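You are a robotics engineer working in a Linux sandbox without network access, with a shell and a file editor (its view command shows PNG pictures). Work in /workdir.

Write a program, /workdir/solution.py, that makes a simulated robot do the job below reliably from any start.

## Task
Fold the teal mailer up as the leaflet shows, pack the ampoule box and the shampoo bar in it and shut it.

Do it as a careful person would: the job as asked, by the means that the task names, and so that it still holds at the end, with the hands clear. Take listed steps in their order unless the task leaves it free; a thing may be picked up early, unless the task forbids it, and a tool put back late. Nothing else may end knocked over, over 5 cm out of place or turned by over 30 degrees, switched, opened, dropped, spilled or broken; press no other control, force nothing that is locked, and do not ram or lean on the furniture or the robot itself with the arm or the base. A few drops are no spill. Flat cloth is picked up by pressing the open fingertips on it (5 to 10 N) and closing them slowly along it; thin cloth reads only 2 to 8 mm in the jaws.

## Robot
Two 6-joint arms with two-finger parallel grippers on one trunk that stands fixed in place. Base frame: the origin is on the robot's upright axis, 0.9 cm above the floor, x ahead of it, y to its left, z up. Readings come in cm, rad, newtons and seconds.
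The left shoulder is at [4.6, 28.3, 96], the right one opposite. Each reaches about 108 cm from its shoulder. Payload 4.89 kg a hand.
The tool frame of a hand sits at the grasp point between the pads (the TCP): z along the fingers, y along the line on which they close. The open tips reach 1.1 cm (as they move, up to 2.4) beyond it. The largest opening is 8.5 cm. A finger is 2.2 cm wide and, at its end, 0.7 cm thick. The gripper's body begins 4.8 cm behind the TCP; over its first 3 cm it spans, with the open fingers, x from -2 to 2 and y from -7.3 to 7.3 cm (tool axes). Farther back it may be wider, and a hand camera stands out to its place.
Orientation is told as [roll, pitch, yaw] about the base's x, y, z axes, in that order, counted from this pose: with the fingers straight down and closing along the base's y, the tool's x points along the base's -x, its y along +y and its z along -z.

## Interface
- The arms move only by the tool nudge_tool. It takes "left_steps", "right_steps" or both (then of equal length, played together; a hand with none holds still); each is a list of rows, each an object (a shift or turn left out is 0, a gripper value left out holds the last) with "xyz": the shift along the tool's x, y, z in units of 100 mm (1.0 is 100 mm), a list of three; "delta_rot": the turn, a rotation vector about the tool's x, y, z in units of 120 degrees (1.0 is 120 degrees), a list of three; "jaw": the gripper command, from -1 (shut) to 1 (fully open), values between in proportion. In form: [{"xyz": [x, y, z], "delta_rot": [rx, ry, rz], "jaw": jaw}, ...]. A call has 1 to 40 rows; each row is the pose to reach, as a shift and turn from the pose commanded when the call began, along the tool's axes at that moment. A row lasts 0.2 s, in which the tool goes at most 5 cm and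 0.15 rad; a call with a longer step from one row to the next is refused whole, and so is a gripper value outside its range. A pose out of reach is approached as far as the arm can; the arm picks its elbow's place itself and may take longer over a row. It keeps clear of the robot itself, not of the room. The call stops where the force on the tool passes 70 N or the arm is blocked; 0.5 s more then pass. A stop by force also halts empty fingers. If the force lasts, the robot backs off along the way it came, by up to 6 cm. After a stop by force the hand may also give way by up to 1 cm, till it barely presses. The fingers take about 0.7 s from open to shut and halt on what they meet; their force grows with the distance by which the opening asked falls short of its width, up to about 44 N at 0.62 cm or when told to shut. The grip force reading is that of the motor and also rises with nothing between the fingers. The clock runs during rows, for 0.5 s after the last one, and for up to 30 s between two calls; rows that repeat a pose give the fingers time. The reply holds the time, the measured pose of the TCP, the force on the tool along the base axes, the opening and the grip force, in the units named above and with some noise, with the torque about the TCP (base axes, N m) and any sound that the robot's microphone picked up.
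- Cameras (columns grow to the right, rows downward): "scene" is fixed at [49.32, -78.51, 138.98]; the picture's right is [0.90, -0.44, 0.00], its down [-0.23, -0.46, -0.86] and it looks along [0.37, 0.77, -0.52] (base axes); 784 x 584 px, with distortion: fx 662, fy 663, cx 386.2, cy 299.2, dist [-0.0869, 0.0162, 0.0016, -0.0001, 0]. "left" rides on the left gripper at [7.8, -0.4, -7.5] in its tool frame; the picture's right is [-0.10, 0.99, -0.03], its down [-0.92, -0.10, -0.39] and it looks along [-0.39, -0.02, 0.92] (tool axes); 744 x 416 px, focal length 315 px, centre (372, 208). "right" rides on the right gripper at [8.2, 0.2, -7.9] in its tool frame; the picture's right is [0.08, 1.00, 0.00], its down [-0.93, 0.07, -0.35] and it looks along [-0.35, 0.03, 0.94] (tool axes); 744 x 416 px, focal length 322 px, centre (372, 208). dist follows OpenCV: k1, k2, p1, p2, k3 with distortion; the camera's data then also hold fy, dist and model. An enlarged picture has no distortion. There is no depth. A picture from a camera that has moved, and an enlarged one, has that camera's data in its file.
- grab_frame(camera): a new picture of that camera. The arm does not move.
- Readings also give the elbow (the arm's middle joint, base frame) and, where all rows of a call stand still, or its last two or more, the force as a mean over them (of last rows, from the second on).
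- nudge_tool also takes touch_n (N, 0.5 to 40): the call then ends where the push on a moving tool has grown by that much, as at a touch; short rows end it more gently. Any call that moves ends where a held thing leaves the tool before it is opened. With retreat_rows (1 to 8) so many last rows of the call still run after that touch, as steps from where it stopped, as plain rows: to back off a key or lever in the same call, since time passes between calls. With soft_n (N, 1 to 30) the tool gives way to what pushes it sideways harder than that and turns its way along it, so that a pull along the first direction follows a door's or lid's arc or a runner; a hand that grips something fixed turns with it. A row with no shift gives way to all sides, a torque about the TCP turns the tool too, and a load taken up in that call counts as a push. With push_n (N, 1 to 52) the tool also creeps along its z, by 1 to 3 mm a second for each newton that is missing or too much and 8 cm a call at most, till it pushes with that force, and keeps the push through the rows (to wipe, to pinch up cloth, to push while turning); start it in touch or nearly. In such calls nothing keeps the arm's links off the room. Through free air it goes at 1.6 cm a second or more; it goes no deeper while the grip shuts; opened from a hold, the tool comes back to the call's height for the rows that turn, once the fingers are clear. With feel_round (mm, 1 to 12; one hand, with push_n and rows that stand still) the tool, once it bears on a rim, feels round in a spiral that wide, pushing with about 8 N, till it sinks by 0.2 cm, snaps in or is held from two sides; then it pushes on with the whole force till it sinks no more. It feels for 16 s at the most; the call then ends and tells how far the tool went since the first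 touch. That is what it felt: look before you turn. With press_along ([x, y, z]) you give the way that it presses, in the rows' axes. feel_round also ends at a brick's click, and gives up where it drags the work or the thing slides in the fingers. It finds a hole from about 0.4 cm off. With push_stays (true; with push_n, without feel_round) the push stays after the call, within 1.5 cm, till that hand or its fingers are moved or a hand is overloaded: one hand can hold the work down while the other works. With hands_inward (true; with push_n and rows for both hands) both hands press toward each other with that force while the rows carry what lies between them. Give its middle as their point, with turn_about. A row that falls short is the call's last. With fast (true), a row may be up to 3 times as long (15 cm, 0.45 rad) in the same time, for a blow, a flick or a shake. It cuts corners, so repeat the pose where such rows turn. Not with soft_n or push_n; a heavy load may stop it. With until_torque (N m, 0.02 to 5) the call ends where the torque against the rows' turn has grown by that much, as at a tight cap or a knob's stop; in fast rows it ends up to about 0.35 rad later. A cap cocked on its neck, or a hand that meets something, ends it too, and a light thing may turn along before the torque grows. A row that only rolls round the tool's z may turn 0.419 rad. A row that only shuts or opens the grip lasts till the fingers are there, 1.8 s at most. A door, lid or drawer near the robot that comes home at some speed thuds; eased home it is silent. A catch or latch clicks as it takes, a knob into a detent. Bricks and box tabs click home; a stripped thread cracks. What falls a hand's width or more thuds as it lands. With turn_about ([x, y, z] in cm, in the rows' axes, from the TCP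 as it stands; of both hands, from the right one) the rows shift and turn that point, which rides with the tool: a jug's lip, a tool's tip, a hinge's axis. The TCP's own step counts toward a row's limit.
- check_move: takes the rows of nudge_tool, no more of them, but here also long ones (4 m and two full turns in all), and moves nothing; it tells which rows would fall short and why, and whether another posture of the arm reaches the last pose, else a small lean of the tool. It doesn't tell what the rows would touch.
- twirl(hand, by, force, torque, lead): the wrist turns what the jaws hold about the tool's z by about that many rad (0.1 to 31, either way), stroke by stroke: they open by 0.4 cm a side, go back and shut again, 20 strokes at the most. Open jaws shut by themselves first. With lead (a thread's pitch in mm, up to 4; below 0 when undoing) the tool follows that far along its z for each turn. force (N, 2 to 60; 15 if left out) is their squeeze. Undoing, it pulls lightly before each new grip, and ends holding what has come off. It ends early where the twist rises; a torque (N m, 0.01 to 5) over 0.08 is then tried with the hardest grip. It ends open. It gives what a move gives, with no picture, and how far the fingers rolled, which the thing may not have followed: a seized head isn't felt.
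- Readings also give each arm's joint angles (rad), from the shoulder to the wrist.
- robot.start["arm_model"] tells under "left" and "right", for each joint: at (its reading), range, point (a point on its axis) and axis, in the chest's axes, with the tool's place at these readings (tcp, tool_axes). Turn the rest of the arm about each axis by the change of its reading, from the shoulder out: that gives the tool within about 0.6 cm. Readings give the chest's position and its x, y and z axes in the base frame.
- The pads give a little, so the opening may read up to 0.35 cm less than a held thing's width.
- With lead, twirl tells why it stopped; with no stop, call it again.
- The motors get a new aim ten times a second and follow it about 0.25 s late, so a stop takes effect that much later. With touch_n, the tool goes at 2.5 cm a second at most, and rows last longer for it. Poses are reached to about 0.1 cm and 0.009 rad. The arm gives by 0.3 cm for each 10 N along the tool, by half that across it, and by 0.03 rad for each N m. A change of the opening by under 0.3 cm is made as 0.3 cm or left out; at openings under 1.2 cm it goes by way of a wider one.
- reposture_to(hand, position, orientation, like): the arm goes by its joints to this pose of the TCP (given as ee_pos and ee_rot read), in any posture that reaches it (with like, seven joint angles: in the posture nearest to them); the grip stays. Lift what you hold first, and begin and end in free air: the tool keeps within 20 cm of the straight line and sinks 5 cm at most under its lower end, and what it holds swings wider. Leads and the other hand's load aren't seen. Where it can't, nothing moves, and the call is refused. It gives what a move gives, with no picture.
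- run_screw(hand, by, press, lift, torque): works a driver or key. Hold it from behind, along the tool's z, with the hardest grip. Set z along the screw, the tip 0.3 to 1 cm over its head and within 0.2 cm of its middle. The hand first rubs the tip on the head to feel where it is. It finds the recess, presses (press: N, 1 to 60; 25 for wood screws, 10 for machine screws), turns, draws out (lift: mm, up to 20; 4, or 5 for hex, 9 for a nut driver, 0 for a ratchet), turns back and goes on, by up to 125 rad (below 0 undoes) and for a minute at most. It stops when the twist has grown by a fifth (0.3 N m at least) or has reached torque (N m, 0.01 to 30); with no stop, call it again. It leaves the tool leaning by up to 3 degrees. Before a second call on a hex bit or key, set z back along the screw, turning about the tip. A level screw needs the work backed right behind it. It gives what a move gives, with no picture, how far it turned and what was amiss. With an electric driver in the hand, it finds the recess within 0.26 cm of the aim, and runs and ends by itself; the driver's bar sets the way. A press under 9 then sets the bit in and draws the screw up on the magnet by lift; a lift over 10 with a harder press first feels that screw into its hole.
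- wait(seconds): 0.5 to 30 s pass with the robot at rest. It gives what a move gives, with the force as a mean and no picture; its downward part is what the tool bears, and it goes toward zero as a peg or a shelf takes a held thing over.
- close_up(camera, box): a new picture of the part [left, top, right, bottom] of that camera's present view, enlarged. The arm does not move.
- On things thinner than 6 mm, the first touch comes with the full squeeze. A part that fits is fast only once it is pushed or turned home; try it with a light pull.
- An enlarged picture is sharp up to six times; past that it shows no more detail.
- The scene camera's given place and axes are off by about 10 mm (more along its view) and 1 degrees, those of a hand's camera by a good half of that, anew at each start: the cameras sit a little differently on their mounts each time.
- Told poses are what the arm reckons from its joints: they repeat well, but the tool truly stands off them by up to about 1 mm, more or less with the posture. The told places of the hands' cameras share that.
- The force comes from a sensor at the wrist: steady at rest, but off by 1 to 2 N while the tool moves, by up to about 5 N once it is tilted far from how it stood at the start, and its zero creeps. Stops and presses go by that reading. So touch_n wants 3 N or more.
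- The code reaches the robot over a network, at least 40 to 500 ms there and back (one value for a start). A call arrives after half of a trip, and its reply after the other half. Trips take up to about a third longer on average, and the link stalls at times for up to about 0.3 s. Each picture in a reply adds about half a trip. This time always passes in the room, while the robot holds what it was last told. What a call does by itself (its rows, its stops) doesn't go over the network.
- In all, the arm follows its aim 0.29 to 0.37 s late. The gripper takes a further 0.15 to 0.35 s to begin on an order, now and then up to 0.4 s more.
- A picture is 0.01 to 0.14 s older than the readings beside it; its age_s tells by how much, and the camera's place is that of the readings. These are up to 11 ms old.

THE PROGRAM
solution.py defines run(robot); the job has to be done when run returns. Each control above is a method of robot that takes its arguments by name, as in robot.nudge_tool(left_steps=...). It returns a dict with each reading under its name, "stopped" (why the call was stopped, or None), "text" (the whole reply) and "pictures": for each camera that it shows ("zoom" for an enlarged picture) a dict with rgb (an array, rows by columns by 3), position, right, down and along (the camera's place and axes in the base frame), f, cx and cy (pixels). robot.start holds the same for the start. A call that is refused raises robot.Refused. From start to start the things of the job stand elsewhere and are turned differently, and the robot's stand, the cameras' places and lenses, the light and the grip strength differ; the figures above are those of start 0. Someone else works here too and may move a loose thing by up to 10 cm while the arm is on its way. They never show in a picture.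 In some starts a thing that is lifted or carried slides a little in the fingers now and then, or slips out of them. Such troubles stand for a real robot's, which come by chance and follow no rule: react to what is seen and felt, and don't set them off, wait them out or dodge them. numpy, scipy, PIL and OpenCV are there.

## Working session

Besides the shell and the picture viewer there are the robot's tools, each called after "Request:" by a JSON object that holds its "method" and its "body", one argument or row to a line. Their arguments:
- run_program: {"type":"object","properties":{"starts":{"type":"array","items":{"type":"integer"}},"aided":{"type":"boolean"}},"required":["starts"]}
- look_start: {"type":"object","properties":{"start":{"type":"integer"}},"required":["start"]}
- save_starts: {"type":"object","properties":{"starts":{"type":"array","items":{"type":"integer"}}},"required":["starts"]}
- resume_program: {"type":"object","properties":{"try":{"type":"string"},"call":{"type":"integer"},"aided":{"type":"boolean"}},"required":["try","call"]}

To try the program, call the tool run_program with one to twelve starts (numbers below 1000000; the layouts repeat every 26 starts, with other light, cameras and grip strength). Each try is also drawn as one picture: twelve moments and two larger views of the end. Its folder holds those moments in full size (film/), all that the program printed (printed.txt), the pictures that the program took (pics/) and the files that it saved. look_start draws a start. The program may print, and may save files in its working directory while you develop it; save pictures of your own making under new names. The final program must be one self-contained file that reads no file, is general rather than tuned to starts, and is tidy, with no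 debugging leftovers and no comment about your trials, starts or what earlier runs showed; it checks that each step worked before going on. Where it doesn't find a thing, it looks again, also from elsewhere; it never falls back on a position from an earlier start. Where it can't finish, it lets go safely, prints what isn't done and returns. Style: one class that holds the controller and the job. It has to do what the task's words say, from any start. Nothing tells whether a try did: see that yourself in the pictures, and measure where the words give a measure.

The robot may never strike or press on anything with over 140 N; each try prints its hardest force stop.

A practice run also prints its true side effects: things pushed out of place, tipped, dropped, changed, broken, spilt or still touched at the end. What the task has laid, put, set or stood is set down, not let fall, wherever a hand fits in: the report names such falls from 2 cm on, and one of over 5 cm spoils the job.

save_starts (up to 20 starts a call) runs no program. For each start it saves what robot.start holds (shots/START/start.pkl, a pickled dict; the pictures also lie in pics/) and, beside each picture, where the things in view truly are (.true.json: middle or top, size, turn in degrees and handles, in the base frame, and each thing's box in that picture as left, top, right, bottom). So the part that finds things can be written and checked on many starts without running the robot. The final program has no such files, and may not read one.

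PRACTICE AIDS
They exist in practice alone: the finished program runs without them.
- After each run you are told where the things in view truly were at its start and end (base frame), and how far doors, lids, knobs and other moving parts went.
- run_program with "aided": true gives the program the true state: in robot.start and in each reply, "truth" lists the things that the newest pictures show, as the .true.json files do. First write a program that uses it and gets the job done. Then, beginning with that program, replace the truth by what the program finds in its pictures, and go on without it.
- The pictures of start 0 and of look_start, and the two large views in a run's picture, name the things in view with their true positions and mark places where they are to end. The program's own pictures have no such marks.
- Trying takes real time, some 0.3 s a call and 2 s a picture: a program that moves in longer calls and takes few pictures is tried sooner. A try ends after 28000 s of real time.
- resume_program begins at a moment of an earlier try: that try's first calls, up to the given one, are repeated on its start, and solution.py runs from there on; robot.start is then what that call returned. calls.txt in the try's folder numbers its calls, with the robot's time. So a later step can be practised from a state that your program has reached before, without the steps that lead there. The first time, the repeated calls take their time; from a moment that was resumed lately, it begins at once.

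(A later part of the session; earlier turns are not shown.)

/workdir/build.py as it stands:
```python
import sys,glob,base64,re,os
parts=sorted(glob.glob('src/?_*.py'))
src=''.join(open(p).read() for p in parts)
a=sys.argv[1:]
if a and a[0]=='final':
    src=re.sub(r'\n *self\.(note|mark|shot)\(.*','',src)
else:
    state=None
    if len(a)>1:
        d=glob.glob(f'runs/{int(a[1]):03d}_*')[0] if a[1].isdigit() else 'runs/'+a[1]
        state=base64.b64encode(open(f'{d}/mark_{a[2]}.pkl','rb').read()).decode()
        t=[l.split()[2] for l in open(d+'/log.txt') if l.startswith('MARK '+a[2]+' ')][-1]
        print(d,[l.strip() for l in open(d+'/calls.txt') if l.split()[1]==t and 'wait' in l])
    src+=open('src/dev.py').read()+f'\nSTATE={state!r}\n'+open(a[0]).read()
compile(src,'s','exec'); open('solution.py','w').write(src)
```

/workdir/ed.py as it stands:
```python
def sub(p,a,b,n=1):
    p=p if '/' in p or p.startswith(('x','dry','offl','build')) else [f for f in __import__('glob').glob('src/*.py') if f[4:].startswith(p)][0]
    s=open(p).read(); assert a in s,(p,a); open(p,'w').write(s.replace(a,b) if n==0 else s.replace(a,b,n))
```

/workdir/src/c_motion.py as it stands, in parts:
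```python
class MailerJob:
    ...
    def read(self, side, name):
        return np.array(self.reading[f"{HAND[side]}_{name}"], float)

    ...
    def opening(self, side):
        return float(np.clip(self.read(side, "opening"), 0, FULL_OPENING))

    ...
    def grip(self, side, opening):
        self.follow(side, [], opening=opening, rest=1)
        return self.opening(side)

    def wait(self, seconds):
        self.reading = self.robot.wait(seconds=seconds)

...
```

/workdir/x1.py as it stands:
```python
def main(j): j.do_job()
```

```bash
cd /workdir && sed -n 144,181p runs/068_start96/log.txt | cut -c1-260 | head -c 6500; echo; grep -h "gripped" runs/06[2-8]_*/log.txt | awk '{print $4, $5}' | sort | tr '\n' ';' | head -c 1500
```

```text
937 #165 grip 8 [1, -1, 0, 40]  | e(-0.01,-0.20,-0.01,-0.0)
937 #165 carry -4 -8 15  | e(-0.01,-0.20,-0.01,-0.0)
946 #168 look 0.89 0.50 0.00  | e(0.05,-0.13,-0.01,-0.1) lid=-32(-28)
960 #171 look 0.86 0.63 0.00  | e(-0.10,-0.18,-0.01,-0.4) Rw=88(87)
968 #172 before sh1.00 [11.57  4.41  1.96] true[11.8, 4.5, 1.9] off[ 0.18 -0.03 -0.18] yaw0.1 tilt6(4) inbox[ 24.3 -33.6   1.3]  | e(-0.10,-0.18,-0.01,-0.4) lid=-30(-28)
975 #172 gripped 4.37 34  | e(-0.10,-0.18,-0.01,-0.4)
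  NOTE 975.6 ['stopped in row 1 (right hand): the held thing left the tool; the commanded pose is now the measured one']
976 #173 == TROUBLE pack the ampoule box: the right hand was stopped on its way move<pick_up<fetch<pack  | e(-0.10,-0.18,-0.01,-0.4)
982 #176 look 0.89 0.68 0.00  | e(-0.10,-0.18,-0.01,-0.3)
982 #178 sight scene [105. -27.  80.] 0.38 0  | e(-0.10,-0.18,-0.01,-0.3)
982 #179 sight scene [ 96. -12.  80.] 0.90 1  | e(-0.10,-0.18,-0.01,-0.3)
990 #183 measured sh1.00 [11.57  4.33  1.96] true[11.8, 4.5, 1.9] off[-0.16 -0.06 -0.09] yaw-0.4 tilt7(5) inbox[ 23.6 -33.5   1.4]  | e(-0.10,-0.18,-0.01,-0.3)
990 #183 grip -41 [-1, 1, 0, 10]  | e(-0.10,-0.18,-0.01,-0.3)
990 #183 grip 5 [1, 1, 0, 40]  | e(-0.10,-0.18,-0.01,-0.3)
995 #184 before sh1.00 [11.57  4.33  1.96] true[11.8, 4.5, 1.9] off[-0.16  0.03 -0.09] yaw0.0 tilt7(5) inbox[ 23.6 -33.5   1.4]  | e(-0.10,-0.18,-0.01,-0.3)
1002 #184 gripped 4.32 35  | e(-0.10,-0.18,-0.01,-0.3)
  NOTE 1002.4 ['stopped in row 1 (right hand): the held thing left the tool; the commanded pose is now the measured one']
1002 #185 == TROUBLE pack the ampoule box: the right hand was stopped on its way move<pick_up<fetch<pack  | e(-0.10,-0.18,-0.01,-0.3)
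1009 #188 look 0.74 0.32 0.00  | e(-0.12,-0.20,-0.01,-0.4)
1009 #188 look 0.70 0.32 0.00  | e(-0.11,-0.19,-0.01,-0.3) Lw=90(94) Rw=88(86)
1009 #190 sight scene [76. -9. 80.] 0.17 0  | e(-0.12,-0.20,-0.01,-0.4) Lw=90(93)
1009 #191 sight scene [105. -27.  80.] 0.40 0  | e(-0.12,-0.20,-0.01,-0.4)
1009 #194 sight right [70. 13. 80.] 0.90 0  | e(-0.12,-0.20,-0.01,-0.4)
1009 #195 sight right [75. 63. 80.] 0.47 1  | e(-0.12,-0.20,-0.01,-0.4)
1009 #196 sight right [80. -8. 80.] 0.03 1  | e(-0.12,-0.20,-0.01,-0.4)
1009 #197 sight right [ 75. 125.  80.] 0.42 0  | e(-0.12,-0.20,-0.01,-0.4)
  NOTE 1017.2 ['heard: thud']
1020 #201 measured sh0.01 [11.35  1.99  4.15] true[11.8, 4.5, 1.9] off[-1.01 -9.29 -1.91] yaw-87.5 tilt0(0) inbox[ -3.  -19.6   0.8]  | e(-0.12,-0.20,-0.01,-0.4)
1023 #203 sight scene [105. -27.  80.] 0.44 0  | e(-0.12,-0.20,-0.01,-0.4)
1023 #204 sight scene [68.  1. 80.] 0.88 1  | e(-0.12,-0.20,-0.01,-0.4)
1028 #208 measured sh1.00 [11.74  4.31  1.99] true[11.8, 4.5, 1.9] off[ 0.06 -0.13 -0.09] yaw-0.5 tilt0(0) inbox[ -3.  -19.6   0.8]  | e(-0.12,-0.20,-0.01,-0.4)
1028 #208 grip -44 [-1, -1, 0, 10]  | e(-0.12,-0.20,-0.01,-0.4)
1028 #208 grip -28 [1, -1, 0, 10]  | e(-0.12,-0.20,-0.01,-0.4)
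1033 #209 before sh1.00 [11.74  4.31  1.99] true[11.8, 4.5, 1.9] off[ 0.18 -0.06 -0.09] yaw-0.4 tilt0(0) inbox[ -3.  -19.6   0.8]  | e(-0.12,-0.20,-0.01,-0.4)
1041 #209 gripped 4.32 23  | e(-0.12,-0.20,-0.01,-0.4)
1046 #212 look 0.75 0.48 0.00  | e(-0.12,-0.13,-0.01,-0.3) Rw=88(88)
1055 #212 down sh0.00 [11.74  4.31  1.99] true[11.8, 4.5, 1.9] off[ 0.17 -0.07  0.12] yaw0.3 tilt7(9) inbox[0.3 0.3 1.8]  | e(-0.11,-0.03,-0.01,-0.3)
1060 #215 look 0.87 0.78 0.00  | e(-0.09,-0.03,-0.01,-0.3)

3.84 17;3.85 16;3.87 20;3.89 17;3.92 17;3.96 12;3.96 16;3.96 20;3.98 14;4.07 11;4.07 13;4.08 11;4.08 12;4.11 10;4.12 12;4.12 15;4.12 18;4.12 18;4.13 12;4.13 13;4.16 15;4.23 16;4.24 16;4.24 18;4.25 13;4.25 14;4.28 11;4.28 17;4.28 17;4.28 17;4.29 11;4.31 12;4.32 10;4.32 21;4.32 23;4.32 35;4.33 11;4.36 11;4.36 14;4.37 19;4.37 19;4.37 34;4.39 10;4.39 19;4.40 13;4.40 14;4.41 10;4.44 12;4.44 18;4.45 12;4.47 14;4.48 17;4.48 20;4.48 32;4.60 16;4.60 19;4.64 13;4.65 18;4.68 13;4.68 14;4.73 20;4.75 13;4.76 17;4.77 17;4.83 11;4.85 15;4.88 16;4.91 12;
```

```bash
cd /workdir && awk '$2>=968 && $2<=980' runs/068_start96/calls.txt | cut -c1-260 | head -30
```

```text
506 971.8 s nudge_tool
507 973.3 s nudge_tool
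508 974.8 s nudge_tool
509 975.6 s nudge_tool
510 975.7 s close_up
511 977.2 s nudge_tool
```

```bash
cd /workdir && python3 - <<'E'
from ed import sub
sub('c_','''    def wait(self, seconds):
        self.reading = self.robot.wait(seconds=seconds)
''','''    def wait(self, seconds):
        self.reading = self.robot.wait(seconds=seconds)

    def squeeze(self, side, opening):
        """Ask for an opening, and tell the grip force once it has settled."""
        self.grip(side, opening)
        self.wait(1.0)
        return self.read(side, "grasp_force")

    def still_holds(self, side):
        """Whether something is between the fingers; a grip that has gone slack is tightened first."""
        return self.read(side, "grasp_force") > 6 or self.squeeze(side, self.opening(side) - 0.35) > 6
''')
sub('h_','''            self.grip(side, opening)
            if self.read(side, "grasp_force") > 10:
                break
''','''            if self.squeeze(side, opening) > 10:
                break
''')
sub('i_','''if load and self.read(load.side, "grasp_force") > 6:''','''if load and self.still_holds(load.side):''')
E
python3 build.py x1.py 068_start96 flap
```

```text
runs/068_start96 ['476 922.4 s wait']
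```

Request:
{"method": "resume_program", "body": {
  "try": "068_start96",
  "call": 476,
  "aided": true
}}

```text
start 96: the program ran to its end; ended at 1143 s after 141 calls; force stops 0; side effects: none; picture: runs/069_start96/film.png
truly, at the start (base frame, cm): teal mailer middle [76.7, 28.2, 78.5], turned -84.0 degrees; ampoule box middle [97.7, -13.6, 79.8], turned -21.0 degrees; teal mailer inside top [77.1, 28.2, 78.6], turned -84.0 degrees; shampoo bar middle [86.4, 1.1, 80.1], turned 69.0 degrees; teal mailer left front ear middle [66.6, 39.0, 78.5], turned to -0.0 degrees (shut 90.0, open 0.0); teal mailer front wall middle [67.8, 27.2, 78.5], turned to 0.0 degrees (shut 90.0, open 0.0); teal mailer left outer wall middle [75.2, 41.1, 78.5], turned to -0.0 degrees (shut 90.0, open 0.0); teal mailer left wall top middle [74.8, 44.6, 78.5], turned to 0.0 degrees (shut 90.0, open 0.0); teal mailer left inner wall middle [74.4, 48.2, 78.5], turned to 0.0 degrees (shut 90.0, open 0.0); teal mailer right front ear middle [69.2, 15.4, 78.5], turned to -0.0 degrees (shut 90.0, open 0.0); teal mailer left back ear middle [84.1, 40.9, 78.5], turned to 0.0 degrees (shut 90.0, open 0.0); teal mailer right outer wall middle [78.1, 15.3, 78.5], turned to -0.0 degrees (shut 90.0, open 0.0); teal mailer back wall middle [85.6, 29.2, 78.5], turned to -0.0 degrees (shut 90.0, open 0.0)
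truly, at the end (base frame, cm): teal mailer middle [72.6, 18.9, 78.5], turned -87.0 degrees; ampoule box middle [72.7, 18.7, 79.6], turned 92.0 degrees; teal mailer inside top [73.1, 18.9, 78.6], turned -87.0 degrees; shampoo bar middle [72.7, 18.9, 81.6], turned 92.0 degrees; teal mailer left wall top middle [72.2, 28.2, 85.0], turned to 93.3 degrees (shut 90.0, open 0.0); teal mailer right wall top middle [73.1, 9.5, 85.0], turned to 93.6 degrees (shut 90.0, open 0.0); teal mailer left outer wall middle [72.2, 28.6, 81.8], turned to 89.6 degrees (shut 90.0, open 0.0); teal mailer left front ear middle [69.0, 28.1, 81.6], turned to 89.5 degrees (shut 90.0, open 0.0); teal mailer right outer wall middle [73.1, 9.1, 81.8], turned to 89.6 degrees (shut 90.0, open 0.0); teal mailer right front ear middle [69.9, 9.3, 81.6], turned to 89.5 degrees (shut 90.0, open 0.0); teal mailer left lid wing middle [72.4, 27.4, 82.4], turned to 89.9 degrees (shut 90.0, open 0.0); teal mailer left inner wall middle [72.3, 27.8, 81.8], turned to 86.0 degrees (shut 90.0, open 0.0); teal mailer right lid wing middle [73.2, 10.3, 82.4], turned to 89.1 degrees (shut 90.0, open 0.0); teal mailer right inner wall middle [73.0, 9.9, 81.8], turned to 85.7 degrees (shut 90.0, open 0.0); teal mailer lid middle [72.7, 18.9, 84.8], turned to 91.1 degrees (shut 90.0, open 0.0); kit board middle [91.1, -6.3, 78.7], turned -75.0 degrees
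truly, parts that move: teal mailer left front ear turns from 90 (shut) to 0 (open) degrees: -0 at the start, -19.6 to 156.9 on the way, 89.5 at the end; teal mailer front wall turns from 90 (shut) to 0 (open) degrees: 0 at the start, 0 to 143.5 on the way, 89.2 at the end; teal mailer left outer wall turns from 90 (shut) to 0 (open) degrees: -0 at the start, -0.1 to 90.4 on the way, 89.6 at the end; teal mailer left wall top turns from 90 (shut) to 0 (open) degrees: 0 at the start, 0 to 94.9 on the way, 93.3 at the end; teal mailer left inner wall turns from 90 (shut) to 0 (open) degrees: 0 at the start, 0 to 125.9 on the way, 86 at the end; teal mailer right front ear turns from 90 (shut) to 0 (open) degrees: -0 at the start, -19.6 to 156.3 on the way, 89.5 at the end; teal mailer left back ear turns from 90 (shut) to 0 (open) degrees: 0 at the start, -18.8 to 158 on the way, 89.5 at the end; teal mailer right outer wall turns from 90 (shut) to 0 (open) degrees: -0 at the start, -0.1 to 90.9 on the way, 89.6 at the end
The mailer is folded, packed and shut.
```

```bash
cd /workdir && grep -E "gripped|TROUBLE|down|NOT YET|NOTE" runs/069_start96/log.txt | cut -c1-220 | head -c 3000; python3 build.py final && awk 'length($0)>120' solution.py; grep -n -E "note|mark\(|shot|truth|pickle|open\(" solution.py | head; wc -l solution.py; python3 -m pyflakes solution.py 2>&1 | head
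```

```text
982 #15 gripped 4.47 19  | e(-0.04,-0.14,-0.01,-0.3)
1001 #18 down sh0.00 [11.58  4.42  1.97] true[11.8, 4.5, 1.9] off[-0.02  0.05  0.4 ] yaw0.4 tilt0(9) inbox[0.3 0.  1.1]  | e(-0.17,-0.23,-0.01,-0.3) lid=-31(-29) Rw=88(89)
1040 #35 gripped 4.76 20  | e(-0.09,-0.12,-0.01,0.2)
1055 #38 down sh0.00 [8.83 4.75 2.23] true[8.9, 4.8, 2.2] off[ 0.14 -0.09  0.03] yaw0.8 tilt4(4) inbox[0.2 0.2 3.5]  | e(-0.10,-0.15,-0.01,0.2)
1707:        """Fit a block to two views of a hand's camera, and note the coloured things that stand around it."""
1990 solution.py
python3.13: No module named pyflakes
```

Request:
{"method": "run_program", "body": {
  "starts": [104,105,106,107,108,109,110,111,112,113]
}}

```text
start 104: the program ran to its end; ended at 1041 s after 558 calls; force stops 0; side effects: none; picture: runs/070_start104/film.png
truly, at the start (base frame, cm): teal mailer middle [76.7, 16.2, 77.2], turned -122.0 degrees; ampoule box middle [87.4, -25.4, 78.8], turned 159.0 degrees; teal mailer inside top [77.0, 16.0, 77.4], turned -122.0 degrees; shampoo bar middle [72.1, -16.8, 78.9], turned -117.0 degrees; teal mailer front wall middle [69.2, 20.8, 77.2], turned to 0.0 degrees (shut 90.0, open 0.0); teal mailer left front ear middle [75.5, 30.8, 77.2], turned to -0.0 degrees (shut 90.0, open 0.0); teal mailer right front ear middle [63.1, 10.8, 77.2], turned to -0.0 degrees (shut 90.0, open 0.0); teal mailer right inner wall middle [65.7, -1.6, 77.2], turned to 0.0 degrees (shut 90.0, open 0.0); teal mailer left outer wall middle [83.7, 27.5, 77.2], turned to -0.0 degrees (shut 90.0, open 0.0); teal mailer left wall top middle [85.7, 30.8, 77.2], turned to 0.0 degrees (shut 90.0, open 0.0); kit board middle [80.2, -20.0, 77.5], turned -96.0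 degrees; teal mailer right wall top middle [67.7, 1.7, 77.2], turned to -0.0 degrees (shut 90.0, open 0.0); teal mailer left inner wall middle [87.7, 34.0, 77.2], turned to 0.0 degrees (shut 90.0, open 0.0); teal mailer right outer wall middle [69.7, 4.9, 77.2], turned to -0.0 degrees (shut 90.0, open 0.0); teal mailer back wall middle [84.2, 11.6, 77.2], turned to -0.0 degrees (shut 90.0, open 0.0); teal mailer left back ear middle [90.2, 21.7, 77.2], turned to 0.0 degrees (shut 90.0, open 0.0)
truly, at the end (base frame, cm): teal mailer middle [73.7, 14.2, 77.2], turned -92.0 degrees; ampoule box middle [73.6, 13.9, 78.4], turned -92.0 degrees; teal mailer inside top [74.0, 14.2, 77.4], turned -92.0 degrees; shampoo bar middle [73.8, 14.1, 80.4], turned 88.0 degrees; teal mailer left wall top middle [74.0, 23.6, 84.3], turned to 93.4 degrees (shut 90.0, open 0.0); teal mailer right wall top middle [73.3, 4.8, 84.3], turned to 92.9 degrees (shut 90.0, open 0.0); teal mailer left outer wall middle [74.1, 24.0, 80.8], turned to 89.6 degrees (shut 90.0, open 0.0); teal mailer right outer wall middle [73.3, 4.5, 80.8], turned to 89.6 degrees (shut 90.0, open 0.0); teal mailer left front ear middle [71.1, 23.7, 80.7], turned to 89.5 degrees (shut 90.0, open 0.0); teal mailer right front ear middle [70.3, 4.9, 80.7], turned to 89.7 degrees (shut 90.0, open 0.0); teal mailer left inner wall middle [74.0, 23.2, 80.8], turned to 86.0 degrees (shut 90.0, open 0.0); teal mailer right lid wing middle [73.5, 5.7, 81.5], turned to 91.9 degrees (shut 90.0, open 0.0); teal mailer left lid wing middle [74.2, 22.6, 81.5], turned to 94.4 degrees (shut 90.0, open 0.0); teal mailer right inner wall middle [73.3, 5.2, 80.8], turned to 86.5 degrees (shut 90.0, open 0.0); kit board middle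 [80.2, -20.0, 77.5], turned -96.0 degrees; teal mailer lid middle [73.7, 14.2, 84.1], turned to 91.3 degrees (shut 90.0, open 0.0)
truly, parts that move: teal mailer front wall turns from 90 (shut) to 0 (open) degrees: 0 at the start, 0 to 145.6 on the way, 89.3 at the end; teal mailer left front ear turns from 90 (shut) to 0 (open) degrees: -0 at the start, -24.9 to 157 on the way, 89.5 at the end; teal mailer right front ear turns from 90 (shut) to 0 (open) degrees: -0 at the start, -24.9 to 156.9 on the way, 89.7 at the end; teal mailer right inner wall turns from 90 (shut) to 0 (open) degrees: 0 at the start, -0.1 to 111.5 on the way, 86.5 at the end; teal mailer left outer wall turns from 90 (shut) to 0 (open) degrees: -0 at the start, -0.1 to 90.4 on the way, 89.6 at the end; teal mailer left wall top turns from 90 (shut) to 0 (open) degrees: 0 at the start, 0 to 99.1 on the way, 93.4 at the end; teal mailer right wall top turns from 90 (shut) to 0 (open) degrees: -0 at the start, -0 to 94.7 on the way, 92.9 at the end; teal mailer left inner wall turns from 90 (shut) to 0 (open) degrees: 0 at the start, 0 to 108.7 on the way, 86 at the end
The mailer is folded, packed and shut.

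start 105: the program ran to its end; ended at 1203 s after 555 calls; force stops 0; side effects: none; picture: runs/070_start105/film.png
truly, at the start (base frame, cm): teal mailer middle [73.7, -1.3, 78.1], turned -110.0 degrees; ampoule box middle [78.0, -30.2, 79.8], turned -57.0 degrees; teal mailer inside top [74.1, -1.4, 78.3], turned -110.0 degrees; shampoo bar middle [65.8, -35.9, 79.8], turned 93.0 degrees; kit board middle [72.6, -34.5, 78.4], turned -86.0 degrees; teal mailer right inner wall middle [66.9, -19.9, 78.1], turned to 0.0 degrees (shut 90.0, open 0.0); teal mailer left front ear middle [69.0, 12.6, 78.1], turned to -0.0 degrees (shut 90.0, open 0.0); teal mailer front wall middle [65.0, 1.9, 78.1], turned to 0.0 degrees (shut 90.0, open 0.0); teal mailer right wall top middle [68.2, -16.5, 78.1], turned to 0.0 degrees (shut 90.0, open 0.0); rubber stamp middle [86.5, -47.9, 81.9], turned -50.0 degrees; teal mailer right front ear middle [61.2, -8.9, 78.1], turned to -0.0 degrees (shut 90.0, open 0.0); teal mailer left outer wall middle [78.0, 10.5, 78.1], turned to -0.0 degrees (shut 90.0, open 0.0); teal mailer right outer wall middle [69.4, -13.0, 78.1], turned to -0.0 degrees (shut 90.0, open 0.0); teal mailer left wall top middle [79.3, 14.0, 78.1], turned to 0.0 degrees (shut 90.0, open 0.0); teal mailer left inner wall middle [80.5, 17.4, 78.1], turned to 0.0 degrees (shut 90.0, open 0.0); teal mailer right back ear middle [78.4, -15.1, 78.1], turned to 0.0 degrees (shut 90.0, open 0.0)
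truly, at the end (base frame, cm): teal mailer middle [71.3, 10.5, 78.1], turned -95.0 degrees; ampoule box middle [71.6, 10.5, 79.3], turned -95.0 degrees; teal mailer inside top [71.7, 10.5, 78.3], turned -95.0 degrees; shampoo bar middle [71.6, 10.4, 81.4], turned -95.0 degrees; teal mailer left wall top middle [72.0, 19.3, 84.8], turned to 93.1 degrees (shut 90.0, open 0.0); teal mailer right wall top middle [70.5, 1.7, 84.8], turned to 93.3 degrees (shut 90.0, open 0.0); teal mailer left outer wall middle [72.1, 19.6, 81.5], turned to 89.6 degrees (shut 90.0, open 0.0); teal mailer right outer wall middle [70.5, 1.4, 81.5], turned to 89.6 degrees (shut 90.0, open 0.0); teal mailer left front ear middle [68.7, 19.6, 81.4], turned to 89.5 degrees (shut 90.0, open 0.0); teal mailer left lid wing middle [72.1, 18.5, 82.2], turned to 89.3 degrees (shut 90.0, open 0.0); teal mailer left inner wall middle [72.0, 18.9, 81.5], turned to 86.3 degrees (shut 90.0, open 0.0); teal mailer right lid wing middle [70.8, 2.5, 82.2], turned to 89.9 degrees (shut 90.0, open 0.0); teal mailer right inner wall middle [70.6, 2.1, 81.5], turned to 86.1 degrees (shut 90.0, open 0.0); teal mailer lid middle [71.3, 10.5, 84.6], turned to 91.1 degrees (shut 90.0, open 0.0); teal mailer front wall middle [65.4, 11.0, 81.5], turned to 89.3 degrees (shut 90.0, open 0.0); teal mailer back wall middle [77.1, 10.0, 81.5], turned to 91.1 degrees (shut 90.0, open 0.0)
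truly, parts that move: teal mailer right inner wall turns from 90 (shut) to 0 (open) degrees: 0 at the start, 0 to 109.7 on the way, 86.1 at the end; teal mailer left front ear turns from 90 (shut) to 0 (open) degrees: -0 at the start, -24.9 to 156.6 on the way, 89.5 at the end; teal mailer front wall turns from 90 (shut) to 0 (open) degrees: 0 at the start, 0 to 145.4 on the way, 89.3 at the end; teal mailer right wall top turns from 90 (shut) to 0 (open) degrees: 0 at the start, 0 to 96.3 on the way, 93.3 at the end; teal mailer right front ear turns from 90 (shut) to 0 (open) degrees: -0 at the start, -24.9 to 156.8 on the way, 89.8 at the end; teal mailer left outer wall turns from 90 (shut) to 0 (open) degrees: -0 at the start, -0.2 to 90.4 on the way, 89.6 at the end; teal mailer right outer wall turns from 90 (shut) to 0 (open) degrees: -0 at the start, -0.1 to 90.6 on the way, 89.6 at the end; teal mailer left wall top turns from 90 (shut) to 0 (open) degrees: 0 at the start, 0 to 98.9 on the way, 93.1 at the end
The mailer is folded, packed and shut.

start 106: the program ran to its end; ended at 1006 s after 527 calls; force stops 0; side effects: none; picture: runs/070_start106/film.png
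truly, at the start (base frame, cm): teal mailer middle [72.0, 35.1, 78.5], turned -51.0 degrees; ampoule box middle [96.9, 0.9, 80.0], turned -171.0 degrees; teal mailer inside top [72.3, 35.3, 78.6], turned -51.0 degrees; shampoo bar middle [85.7, -8.1, 80.3], turned 66.0 degrees; teal mailer left outer wall middle [63.5, 45.7, 78.5], turned to -0.0 degrees (shut 90.0, open 0.0); teal mailer left wall top middle [61.1, 48.6, 78.5], turned to 0.0 degrees (shut 90.0, open 0.0); teal mailer left front ear middle [57.6, 39.1, 78.5], turned to -0.0 degrees (shut 90.0, open 0.0); teal mailer left inner wall middle [58.8, 51.5, 78.5], turned to 0.0 degrees (shut 90.0, open 0.0); teal mailer left back ear middle [71.2, 50.0, 78.5], turned to 0.0 degrees (shut 90.0, open 0.0); teal mailer front wall middle [65.2, 29.6, 78.5], turned to 0.0 degrees (shut 90.0, open 0.0); teal mailer back wall middle [78.9, 40.6, 78.5], turned to -0.0 degrees (shut 90.0, open 0.0); teal mailer left lid wing middle [78.4, 55.0, 78.5], turned to 0.0 degrees (shut 90.0, open 0.0); teal mailer lid middle [85.6, 46.0, 78.5], turned to -0.0 degrees (shut 90.0, open 0.0); teal mailer right front ear middle [72.9, 20.2, 78.5], turned to -0.0 degrees (shut 90.0, open 0.0); teal mailer right outer wall middle [80.5, 24.5, 78.5], turned to -0.0 degrees (shut 90.0, open 0.0); teal mailer right back ear middle [86.4, 31.0, 78.5], turned to 0.0 degrees (shut 90.0, open 0.0)
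truly, at the end (base frame, cm): teal mailer middle [70.1, 18.6, 78.5], turned -75.0 degrees; ampoule box middle [70.3, 18.6, 79.6], turned -75.0 degrees; teal mailer inside top [70.5, 18.7, 78.6], turned -75.0 degrees; shampoo bar middle [70.3, 18.8, 81.7], turned -75.0 degrees; teal mailer left wall top middle [67.6, 28.0, 85.3], turned to 93.6 degrees (shut 90.0, open 0.0); teal mailer right wall top middle [72.7, 9.1, 85.3], turned to 93.3 degrees (shut 90.0, open 0.0); teal mailer left outer wall middle [67.5, 28.4, 81.9], turned to 89.6 degrees (shut 90.0, open 0.0); teal mailer left front ear middle [64.7, 27.2, 81.8], turned to 89.5 degrees (shut 90.0, open 0.0); teal mailer right outer wall middle [72.8, 8.8, 81.9], turned to 89.6 degrees (shut 90.0, open 0.0); teal mailer right front ear middle [69.8, 8.4, 81.8], turned to 89.9 degrees (shut 90.0, open 0.0); teal mailer left lid wing middle [68.0, 27.2, 82.6], turned to 91.4 degrees (shut 90.0, open 0.0); teal mailer left inner wall middle [67.7, 27.7, 81.9], turned to 85.8 degrees (shut 90.0, open 0.0); teal mailer right lid wing middle [72.6, 10.0, 82.6], turned to 90.3 degrees (shut 90.0, open 0.0); teal mailer right inner wall middle [72.6, 9.5, 81.9], turned to 86.1 degrees (shut 90.0, open 0.0); kit board middle [85.3, -1.7, 78.7], turned -51.0 degrees; teal mailer lid middle [70.2, 18.6, 85.1], turned to 91.3 degrees (shut 90.0, open 0.0)
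truly, parts that move: teal mailer left outer wall turns from 90 (shut) to 0 (open) degrees: -0 at the start, -0.1 to 90.4 on the way, 89.6 at the end; teal mailer left wall top turns from 90 (shut) to 0 (open) degrees: 0 at the start, 0 to 99.1 on the way, 93.6 at the end; teal mailer left front ear turns from 90 (shut) to 0 (open) degrees: -0 at the start, -24.4 to 157 on the way, 89.5 at the end; teal mailer left inner wall turns from 90 (shut) to 0 (open) degrees: 0 at the start, 0 to 114.6 on the way, 85.8 at the end; teal mailer left back ear turns from 90 (shut) to 0 (open) degrees: 0 at the start, -18.8 to 156.2 on the way, 89.5 at the end; teal mailer front wall turns from 90 (shut) to 0 (open) degrees: 0 at the start, 0 to 145.3 on the way, 89.3 at the end; teal mailer back wall turns from 90 (shut) to 0 (open) degrees: -0 at the start, -0 to 144.9 on the way, 91.1 at the end; teal mailer left lid wing turns from 90 (shut) to 0 (open) degrees: 0 at the start, 0 to 159.2 on the way, 91.4 at the end
The mailer is folded, packed and shut.

start 107: the program ran to its end; ended at 1252 s after 648 calls; force stops 0; side effects: none; picture: runs/070_start107/film.png
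truly, at the start (base frame, cm): teal mailer middle [76.9, 15.2, 78.2], turned -66.0 degrees; ampoule box middle [83.9, -15.9, 79.7], turned -163.0 degrees; teal mailer inside top [77.3, 15.4, 78.3], turned -66.0 degrees; shampoo bar middle [71.3, -16.4, 79.8], turned -123.0 degrees; kit board middle [79.4, -17.0, 78.4], turned -89.0 degrees; teal mailer left front ear middle [63.7, 21.5, 78.2], turned to -0.0 degrees (shut 90.0, open 0.0); teal mailer left inner wall middle [68.5, 34.0, 78.2], turned to 0.0 degrees (shut 90.0, open 0.0); teal mailer left wall top middle [70.1, 30.4, 78.2], turned to 0.0 degrees (shut 90.0, open 0.0); teal mailer left outer wall middle [71.8, 26.7, 78.2], turned to -0.0 degrees (shut 90.0, open 0.0); rubber stamp middle [88.5, -31.6, 81.9], turned -82.0 degrees; teal mailer right front ear middle [72.8, 1.1, 78.2], turned to -0.0 degrees (shut 90.0, open 0.0); teal mailer front wall middle [68.1, 11.3, 78.2], turned to 0.0 degrees (shut 90.0, open 0.0); teal mailer right inner wall middle [85.3, -3.6, 78.2], turned to 0.0 degrees (shut 90.0, open 0.0); teal mailer left back ear middle [81.1, 29.2, 78.2], turned to 0.0 degrees (shut 90.0, open 0.0); teal mailer right wall top middle [83.7, 0.0, 78.2], turned to 0.0 degrees (shut 90.0, open 0.0); teal mailer right outer wall middle [82.0, 3.7, 78.2], turned to -0.0 degrees (shut 90.0, open 0.0)
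truly, at the end (base frame, cm): teal mailer middle [70.8, 16.3, 78.2], turned -97.0 degrees; ampoule box middle [71.0, 16.4, 79.2], turned -96.0 degrees; teal mailer inside top [71.3, 16.3, 78.3], turned -97.0 degrees; shampoo bar middle [71.1, 16.2, 81.3], turned -97.0 degrees; teal mailer left wall top middle [71.9, 24.8, 85.6], turned to 93.7 degrees (shut 90.0, open 0.0); teal mailer right wall top middle [69.8, 7.8, 85.6], turned to 93.0 degrees (shut 90.0, open 0.0); teal mailer left outer wall middle [71.9, 25.1, 81.9], turned to 89.7 degrees (shut 90.0, open 0.0); teal mailer right outer wall middle [69.7, 7.5, 81.9], turned to 89.7 degrees (shut 90.0, open 0.0); teal mailer left front ear middle [68.6, 25.2, 81.8], turned to 89.5 degrees (shut 90.0, open 0.0); teal mailer left lid wing middle [71.9, 23.9, 82.6], turned to 91.6 degrees (shut 90.0, open 0.0); teal mailer right lid wing middle [70.1, 8.7, 82.6], turned to 91.7 degrees (shut 90.0, open 0.0); teal mailer left inner wall middle [71.8, 24.4, 81.9], turned to 85.7 degrees (shut 90.0, open 0.0); teal mailer right inner wall middle [69.8, 8.2, 81.9], turned to 86.4 degrees (shut 90.0, open 0.0); kit board middle [79.4, -17.0, 78.4], turned -89.0 degrees; teal mailer lid middle [70.9, 16.3, 85.4], turned to 91.2 degrees (shut 90.0, open 0.0); teal mailer front wall middle [64.9, 17.0, 81.9], turned to 89.3 degrees (shut 90.0, open 0.0)
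truly, parts that move: teal mailer left front ear turns from 90 (shut) to 0 (open) degrees: -0 at the start, -27.9 to 156.2 on the way, 89.5 at the end; teal mailer left inner wall turns from 90 (shut) to 0 (open) degrees: 0 at the start, 0 to 112.8 on the way, 85.7 at the end; teal mailer left wall top turns from 90 (shut) to 0 (open) degrees: 0 at the start, 0 to 99.4 on the way, 93.7 at the end; teal mailer left outer wall turns from 90 (shut) to 0 (open) degrees: -0 at the start, -0.1 to 90.4 on the way, 89.7 at the end; teal mailer right front ear turns from 90 (shut) to 0 (open) degrees: -0 at the start, -27.9 to 157.5 on the way, 89.5 at the end; teal mailer front wall turns from 90 (shut) to 0 (open) degrees: 0 at the start, 0 to 147 on the way, 89.3 at the end; teal mailer right inner wall turns from 90 (shut) to 0 (open) degrees: 0 at the start, 0 to 123.1 on the way, 86.4 at the end; teal mailer left back ear turns from 90 (shut) to 0 (open) degrees: 0 at the start, -18.6 to 155.4 on the way, 89.5 at the end
The mailer is folded, packed and shut.

start 108: the program ran to its end; ended at 1082 s after 511 calls; force stops 0; side effects: none; picture: runs/070_start108/film.png
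truly, at the start (base frame, cm): teal mailer middle [74.2, 13.7, 78.0], turned -92.0 degrees; ampoule box middle [93.2, -12.1, 79.6], turned -48.0 degrees; teal mailer inside top [74.6, 13.7, 78.1], turned -92.0 degrees; shampoo bar middle [78.0, -14.4, 79.6], turned -22.0 degrees; teal mailer left front ear middle [66.1, 25.2, 78.0], turned to -0.0 degrees (shut 90.0, open 0.0); teal mailer front wall middle [65.5, 14.1, 78.0], turned to 0.0 degrees (shut 90.0, open 0.0); teal mailer right inner wall middle [73.3, -6.1, 78.0], turned to 0.0 degrees (shut 90.0, open 0.0); teal mailer right front ear middle [65.1, 2.9, 78.0], turned to -0.0 degrees (shut 90.0, open 0.0); teal mailer left outer wall middle [74.7, 26.1, 78.0], turned to -0.0 degrees (shut 90.0, open 0.0); teal mailer left wall top middle [74.9, 29.8, 78.0], turned to 0.0 degrees (shut 90.0, open 0.0); kit board middle [87.0, -16.7, 78.2], turned -65.0 degrees; teal mailer right wall top middle [73.5, -2.5, 78.0], turned to 0.0 degrees (shut 90.0, open 0.0); teal mailer left inner wall middle [75.0, 33.4, 78.0], turned to 0.0 degrees (shut 90.0, open 0.0); teal mailer right outer wall middle [73.7, 1.2, 78.0], turned to -0.0 degrees (shut 90.0, open 0.0); teal mailer left back ear middle [83.3, 24.5, 78.0], turned to 0.0 degrees (shut 90.0, open 0.0)
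truly, at the end (base frame, cm): teal mailer middle [73.2, 18.0, 78.0], turned -94.0 degrees; ampoule box middle [73.3, 18.2, 79.1], turned 85.0 degrees; teal mailer inside top [73.6, 18.0, 78.1], turned -94.0 degrees; shampoo bar middle [73.5, 18.0, 81.2], turned -94.0 degrees; teal mailer right wall top middle [72.6, 9.2, 84.6], turned to 93.2 degrees (shut 90.0, open 0.0); teal mailer left wall top middle [73.8, 26.8, 84.6], turned to 93.2 degrees (shut 90.0, open 0.0); teal mailer right outer wall middle [72.6, 8.9, 81.3], turned to 89.6 degrees (shut 90.0, open 0.0); teal mailer left outer wall middle [73.9, 27.1, 81.3], turned to 89.6 degrees (shut 90.0, open 0.0); teal mailer left front ear middle [70.8, 27.0, 81.2], turned to 89.5 degrees (shut 90.0, open 0.0); teal mailer right lid wing middle [72.8, 10.0, 82.0], turned to 89.5 degrees (shut 90.0, open 0.0); teal mailer right inner wall middle [72.6, 9.6, 81.3], turned to 86.1 degrees (shut 90.0, open 0.0); teal mailer left lid wing middle [73.9, 26.0, 82.0], turned to 90.3 degrees (shut 90.0, open 0.0); teal mailer left inner wall middle [73.8, 26.4, 81.3], turned to 86.1 degrees (shut 90.0, open 0.0); teal mailer lid middle [73.2, 18.0, 84.4], turned to 91.2 degrees (shut 90.0, open 0.0); teal mailer front wall middle [67.8, 18.4, 81.3], turned to 89.3 degrees (shut 90.0, open 0.0); teal mailer tuck flap middle [68.1, 18.4, 81.2], turned to 88.4 degrees (shut 90.0, open 0.0)
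truly, parts that move: teal mailer left front ear turns from 90 (shut) to 0 (open) degrees: -0 at the start, -24.6 to 154.2 on the way, 89.5 at the end; teal mailer front wall turns from 90 (shut) to 0 (open) degrees: 0 at the start, 0 to 145.3 on the way, 89.3 at the end; teal mailer right inner wall turns from 90 (shut) to 0 (open) degrees: 0 at the start, 0 to 109.8 on the way, 86.1 at the end; teal mailer right front ear turns from 90 (shut) to 0 (open) degrees: -0 at the start, -24.6 to 156 on the way, 89.5 at the end; teal mailer left outer wall turns from 90 (shut) to 0 (open) degrees: -0 at the start, -0.1 to 90.4 on the way, 89.6 at the end; teal mailer left wall top turns from 90 (shut) to 0 (open) degrees: 0 at the start, 0 to 98.2 on the way, 93.2 at the end; teal mailer right wall top turns from 90 (shut) to 0 (open) degrees: 0 at the start, 0 to 94.6 on the way, 93.2 at the end; teal mailer left inner wall turns from 90 (shut) to 0 (open) degrees: 0 at the start, 0 to 107 on the way, 86.1 at the end
The mailer is folded, packed and shut.

start 109: the program ran to its end; ended at 1146 s after 573 calls; force stops 0; side effects: none; picture: runs/070_start109/film.png
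truly, at the start (base frame, cm): teal mailer middle [70.6, 38.6, 78.7], turned -76.0 degrees; ampoule box middle [92.0, 0.7, 80.3], turned 176.0 degrees; teal mailer inside top [71.1, 38.7, 78.9], turned -76.0 degrees; shampoo bar middle [70.8, 2.2, 80.4], turned -153.0 degrees; teal mailer left front ear middle [58.6, 47.8, 78.8], turned to 0.8 degrees (shut 90.0, open 0.0); teal mailer front wall middle [61.4, 36.3, 78.7], turned to -0.1 degrees (shut 90.0, open 0.0); teal mailer left outer wall middle [67.3, 51.6, 78.7], turned to 0.0 degrees (shut 90.0, open 0.0); teal mailer left wall top middle [66.3, 55.6, 78.7], turned to 0.2 degrees (shut 90.0, open 0.0); teal mailer left inner wall middle [65.3, 59.4, 78.8], turned to 0.2 degrees (shut 90.0, open 0.0); teal mailer left back ear middle [76.8, 52.5, 78.7], turned to 0.4 degrees (shut 90.0, open 0.0); teal mailer back wall middle [79.9, 41.0, 78.7], turned to -0.2 degrees (shut 90.0, open 0.0); teal mailer right front ear middle [64.5, 24.8, 78.7], turned to -0.1 degrees (shut 90.0, open 0.0); teal mailer right outer wall middle [73.9, 25.7, 78.7], turned to -0.1 degrees (shut 90.0, open 0.0); teal mailer left lid wing middle [86.1, 54.3, 78.8], turned to 1.1 degrees (shut 90.0, open 0.0); teal mailer right back ear middle [82.6, 29.5, 78.7], turned to 0.0 degrees (shut 90.0, open 0.0); teal mailer right wall top middle [74.9, 21.7, 78.7], turned to 0.1 degrees (shut 90.0, open 0.0)
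truly, at the end (base frame, cm): teal mailer middle [67.4, 22.6, 78.7], turned -80.0 degrees; ampoule box middle [67.4, 22.6, 79.9], turned -80.0 degrees; teal mailer inside top [67.8, 22.7, 78.9], turned -80.0 degrees; shampoo bar middle [67.6, 22.6, 82.1], turned -80.0 degrees; teal mailer right wall top middle [69.0, 13.4, 86.2], turned to 93.5 degrees (shut 90.0, open 0.0); teal mailer left wall top middle [65.8, 31.8, 86.2], turned to 93.6 degrees (shut 90.0, open 0.0); teal mailer right outer wall middle [69.1, 13.1, 82.5], turned to 89.7 degrees (shut 90.0, open 0.0); teal mailer left outer wall middle [65.7, 32.1, 82.5], turned to 89.7 degrees (shut 90.0, open 0.0); teal mailer left front ear middle [62.6, 31.2, 82.3], turned to 89.5 degrees (shut 90.0, open 0.0); teal mailer right lid wing middle [69.0, 14.3, 83.1], turned to 90.3 degrees (shut 90.0, open 0.0); teal mailer left lid wing middle [66.1, 31.0, 83.1], turned to 90.3 degrees (shut 90.0, open 0.0); teal mailer right inner wall middle [69.0, 13.8, 82.5], turned to 85.9 degrees (shut 90.0, open 0.0); teal mailer left inner wall middle [65.9, 31.4, 82.5], turned to 85.8 degrees (shut 90.0, open 0.0); kit board middle [80.5, 1.8, 78.9], turned -69.0 degrees; teal mailer lid middle [67.4, 22.6, 86.0], turned to 91.2 degrees (shut 90.0, open 0.0); teal mailer front wall middle [61.7, 21.6, 82.4], turned to 89.3 degrees (shut 90.0, open 0.0)
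truly, parts that move: teal mailer left front ear turns from 90 (shut) to 0 (open) degrees: 0.8 at the start, -22.8 to 155.7 on the way, 89.5 at the end; teal mailer front wall turns from 90 (shut) to 0 (open) degrees: -0.1 at the start, -0.1 to 144.9 on the way, 89.3 at the end; teal mailer left outer wall turns from 90 (shut) to 0 (open) degrees: 0 at the start, -0.1 to 90.4 on the way, 89.7 at the end; teal mailer left wall top turns from 90 (shut) to 0 (open) degrees: 0.2 at the start, 0.2 to 99.1 on the way, 93.6 at the end; teal mailer left inner wall turns from 90 (shut) to 0 (open) degrees: 0.2 at the start, 0.1 to 107.3 on the way, 85.8 at the end; teal mailer left back ear turns from 90 (shut) to 0 (open) degrees: 0.4 at the start, -18.3 to 156.8 on the way, 89.5 at the end; teal mailer back wall turns from 90 (shut) to 0 (open) degrees: -0.2 at the start, -0.2 to 144.8 on the way, 91 at the end; teal mailer right front ear turns from 90 (shut) to 0 (open) degrees: -0.1 at the start, -22.8 to 159.3 on the way, 89.8 at the end
The mailer is folded, packed and shut.

start 110: the program ran to its end; ended at 953 s after 495 calls; force stops 0; side effects: none; picture: runs/070_start110/film.png
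truly, at the start (base frame, cm): teal mailer middle [71.8, 8.6, 77.7], turned -65.0 degrees; ampoule box middle [86.5, -23.4, 79.4], turned -19.0 degrees; teal mailer inside top [72.2, 8.8, 77.9], turned -65.0 degrees; shampoo bar middle [71.8, -24.4, 79.4], turned -31.0 degrees; teal mailer left inner wall middle [63.0, 27.2, 77.7], turned to 0.0 degrees (shut 90.0, open 0.0); teal mailer left wall top middle [64.8, 23.6, 77.7], turned to 0.0 degrees (shut 90.0, open 0.0); teal mailer left outer wall middle [66.5, 19.9, 77.7], turned to -0.0 degrees (shut 90.0, open 0.0); kit board middle [79.8, -29.2, 78.0], turned -99.0 degrees; rubber stamp middle [84.2, -46.3, 81.5], turned -109.0 degrees; teal mailer left back ear middle [75.6, 22.4, 77.7], turned to 0.0 degrees (shut 90.0, open 0.0); teal mailer left front ear middle [58.8, 14.5, 77.7], turned to -0.0 degrees (shut 90.0, open 0.0); teal mailer left lid wing middle [84.3, 26.0, 77.7], turned to 0.0 degrees (shut 90.0, open 0.0); teal mailer back wall middle [80.4, 12.7, 77.7], turned to -0.0 degrees (shut 90.0, open 0.0); teal mailer front wall middle [63.4, 4.6, 77.7], turned to 0.0 degrees (shut 90.0, open 0.0); teal mailer lid middle [88.7, 16.7, 77.7], turned to -0.0 degrees (shut 90.0, open 0.0); leaflet middle [104.5, -33.2, 90.8], turned -91.0 degrees
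truly, at the end (base frame, cm): teal mailer middle [69.5, 13.3, 77.7], turned -86.0 degrees; ampoule box middle [69.7, 13.4, 78.9], turned 93.0 degrees; teal mailer inside top [70.0, 13.3, 77.9], turned -86.0 degrees; shampoo bar middle [69.6, 13.4, 81.1], turned -86.0 degrees; teal mailer left wall top middle [69.0, 21.6, 85.2], turned to 93.9 degrees (shut 90.0, open 0.0); teal mailer right wall top middle [70.1, 5.0, 85.2], turned to 93.0 degrees (shut 90.0, open 0.0); teal mailer left outer wall middle [69.0, 22.0, 81.5], turned to 89.7 degrees (shut 90.0, open 0.0); teal mailer right outer wall middle [70.1, 4.7, 81.5], turned to 89.7 degrees (shut 90.0, open 0.0); teal mailer left front ear middle [65.8, 21.4, 81.3], turned to 89.5 degrees (shut 90.0, open 0.0); teal mailer right front ear middle [66.9, 4.8, 81.3], turned to 89.5 degrees (shut 90.0, open 0.0); teal mailer left inner wall middle [69.0, 21.3, 81.5], turned to 85.6 degrees (shut 90.0, open 0.0); teal mailer left lid wing middle [69.2, 20.7, 82.2], turned to 93.5 degrees (shut 90.0, open 0.0); teal mailer right lid wing middle [70.2, 6.0, 82.2], turned to 93.0 degrees (shut 90.0, open 0.0); teal mailer right inner wall middle [70.0, 5.4, 81.5], turned to 86.4 degrees (shut 90.0, open 0.0); teal mailer lid middle [69.6, 13.3, 85.0], turned to 91.3 degrees (shut 90.0, open 0.0); teal mailer front wall middle [63.8, 12.9, 81.4], turned to 89.3 degrees (shut 90.0, open 0.0)
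truly, parts that move: teal mailer left inner wall turns from 90 (shut) to 0 (open) degrees: 0 at the start, 0 to 106.7 on the way, 85.6 at the end; teal mailer left wall top turns from 90 (shut) to 0 (open) degrees: 0 at the start, 0 to 99.2 on the way, 93.9 at the end; teal mailer left outer wall turns from 90 (shut) to 0 (open) degrees: -0 at the start, -0.1 to 90.4 on the way, 89.7 at the end; teal mailer left back ear turns from 90 (shut) to 0 (open) degrees: 0 at the start, -18.7 to 156.9 on the way, 89.5 at the end; teal mailer left front ear turns from 90 (shut) to 0 (open) degrees: -0 at the start, -27.9 to 158.3 on the way, 89.5 at the end; teal mailer left lid wing turns from 90 (shut) to 0 (open) degrees: 0 at the start, 0 to 161.3 on the way, 93.5 at the end; teal mailer back wall turns from 90 (shut) to 0 (open) degrees: -0 at the start, -0.1 to 144.7 on the way, 91 at the end; teal mailer front wall turns from 90 (shut) to 0 (open) degrees: 0 at the start, 0 to 146.9 on the way, 89.3 at the end
The mailer is folded, packed and shut.

start 111: the program ran to its end; ended at 982 s after 584 calls; force stops 0; side effects: none; picture: runs/070_start111/film.png
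truly, at the start (base frame, cm): teal mailer middle [79.1, 30.5, 77.6], turned -61.0 degrees; ampoule box middle [96.6, 6.4, 79.2], turned -110.0 degrees; teal mailer inside top [79.5, 30.7, 77.8], turned -61.0 degrees; shampoo bar middle [84.7, 2.0, 79.3], turned 42.0 degrees; teal mailer left front ear middle [65.6, 36.4, 77.6], turned to -0.0 degrees (shut 90.0, open 0.0); teal mailer left inner wall middle [69.0, 48.8, 77.6], turned to 0.0 degrees (shut 90.0, open 0.0); teal mailer left wall top middle [70.8, 45.4, 77.6], turned to 0.0 degrees (shut 90.0, open 0.0); kit board middle [90.1, -1.6, 77.9], turned -68.0 degrees; teal mailer left outer wall middle [72.7, 42.0, 77.6], turned to -0.0 degrees (shut 90.0, open 0.0); teal mailer front wall middle [71.2, 26.1, 77.6], turned to 0.0 degrees (shut 90.0, open 0.0); teal mailer right front ear middle [77.0, 15.8, 77.6], turned to -0.0 degrees (shut 90.0, open 0.0); rubber stamp middle [101.3, -14.0, 81.4], turned -70.0 degrees; teal mailer left back ear middle [81.2, 45.1, 77.6], turned to 0.0 degrees (shut 90.0, open 0.0); teal mailer right inner wall middle [89.3, 12.2, 77.6], turned to 0.0 degrees (shut 90.0, open 0.0)
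truly, at the end (base frame, cm): teal mailer middle [74.8, 22.5, 77.6], turned -94.0 degrees; ampoule box middle [96.6, 6.4, 79.2], turned -110.0 degrees; teal mailer inside top [75.2, 22.5, 77.8], turned -94.0 degrees; shampoo bar middle [84.7, 2.0, 79.3], turned 42.0 degrees; teal mailer left wall top middle [75.4, 31.8, 84.7], turned to 93.7 degrees (shut 90.0, open 0.0); teal mailer right wall top middle [74.1, 13.2, 84.7], turned to 93.8 degrees (shut 90.0, open 0.0); teal mailer left lid wing middle [81.5, 30.5, 90.7], turned to 92.0 degrees (shut 90.0, open 0.0); teal mailer right lid wing middle [80.3, 13.6, 90.7], turned to 91.1 degrees (shut 90.0, open 0.0); teal mailer left outer wall middle [75.5, 32.1, 81.2], turned to 89.6 degrees (shut 90.0, open 0.0); teal mailer left front ear middle [72.3, 32.0, 81.1], turned to 89.5 degrees (shut 90.0, open 0.0); teal mailer right outer wall middle [74.1, 12.8, 81.2], turned to 89.6 degrees (shut 90.0, open 0.0); teal mailer right front ear middle [71.0, 13.4, 81.1], turned to 89.5 degrees (shut 90.0, open 0.0); teal mailer left inner wall middle [75.4, 31.4, 81.2], turned to 85.7 degrees (shut 90.0, open 0.0); teal mailer right inner wall middle [74.1, 13.5, 81.2], turned to 85.6 degrees (shut 90.0, open 0.0); teal mailer left back ear middle [78.6, 31.6, 81.1], turned to 89.5 degrees (shut 90.0, open 0.0); teal mailer right back ear middle [77.2, 13.0, 81.1], turned to 89.5 degrees (shut 90.0, open 0.0)
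truly, parts that move: teal mailer left front ear turns from 90 (shut) to 0 (open) degrees: -0 at the start, -26.5 to 158 on the way, 89.5 at the end; teal mailer left inner wall turns from 90 (shut) to 0 (open) degrees: 0 at the start, 0 to 115.9 on the way, 85.7 at the end; teal mailer left wall top turns from 90 (shut) to 0 (open) degrees: 0 at the start, 0 to 99 on the way, 93.7 at the end; teal mailer left outer wall turns from 90 (shut) to 0 (open) degrees: -0 at the start, -0.2 to 90.4 on the way, 89.6 at the end; teal mailer front wall turns from 90 (shut) to 0 (open) degrees: 0 at the start, 0 to 146.1 on the way, 89.5 at the end; teal mailer right front ear turns from 90 (shut) to 0 (open) degrees: -0 at the start, -26.5 to 155.8 on the way, 89.5 at the end; teal mailer left back ear turns from 90 (shut) to 0 (open) degrees: 0 at the start, -18 to 154.6 on the way, 89.5 at the end; teal mailer right inner wall turns from 90 (shut) to 0 (open) degrees: 0 at the start, 0 to 111.5 on the way, 85.6 at the end
Trying to pack the ampoule box: it lies out of reach
Trying to pack the ampoule box: it lies out of reach
Trying to pack the ampoule box: it lies out of reach
Trying to pack the ampoule box: it lies out of reach
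Trying to pack the ampoule box: it lies out of reach
Trying to pack the ampoule box: it lies out of reach
Trying to pack the ampoule box: it lies out of reach
Trying to pack the ampoule box: it lies out of reach
Not done: pack the ampoule box; pack the shampoo bar; shut the lid

start 112: the program ran to its end; ended at 951 s after 518 calls; force stops 0; side effects: none; picture: runs/070_start112/film.png
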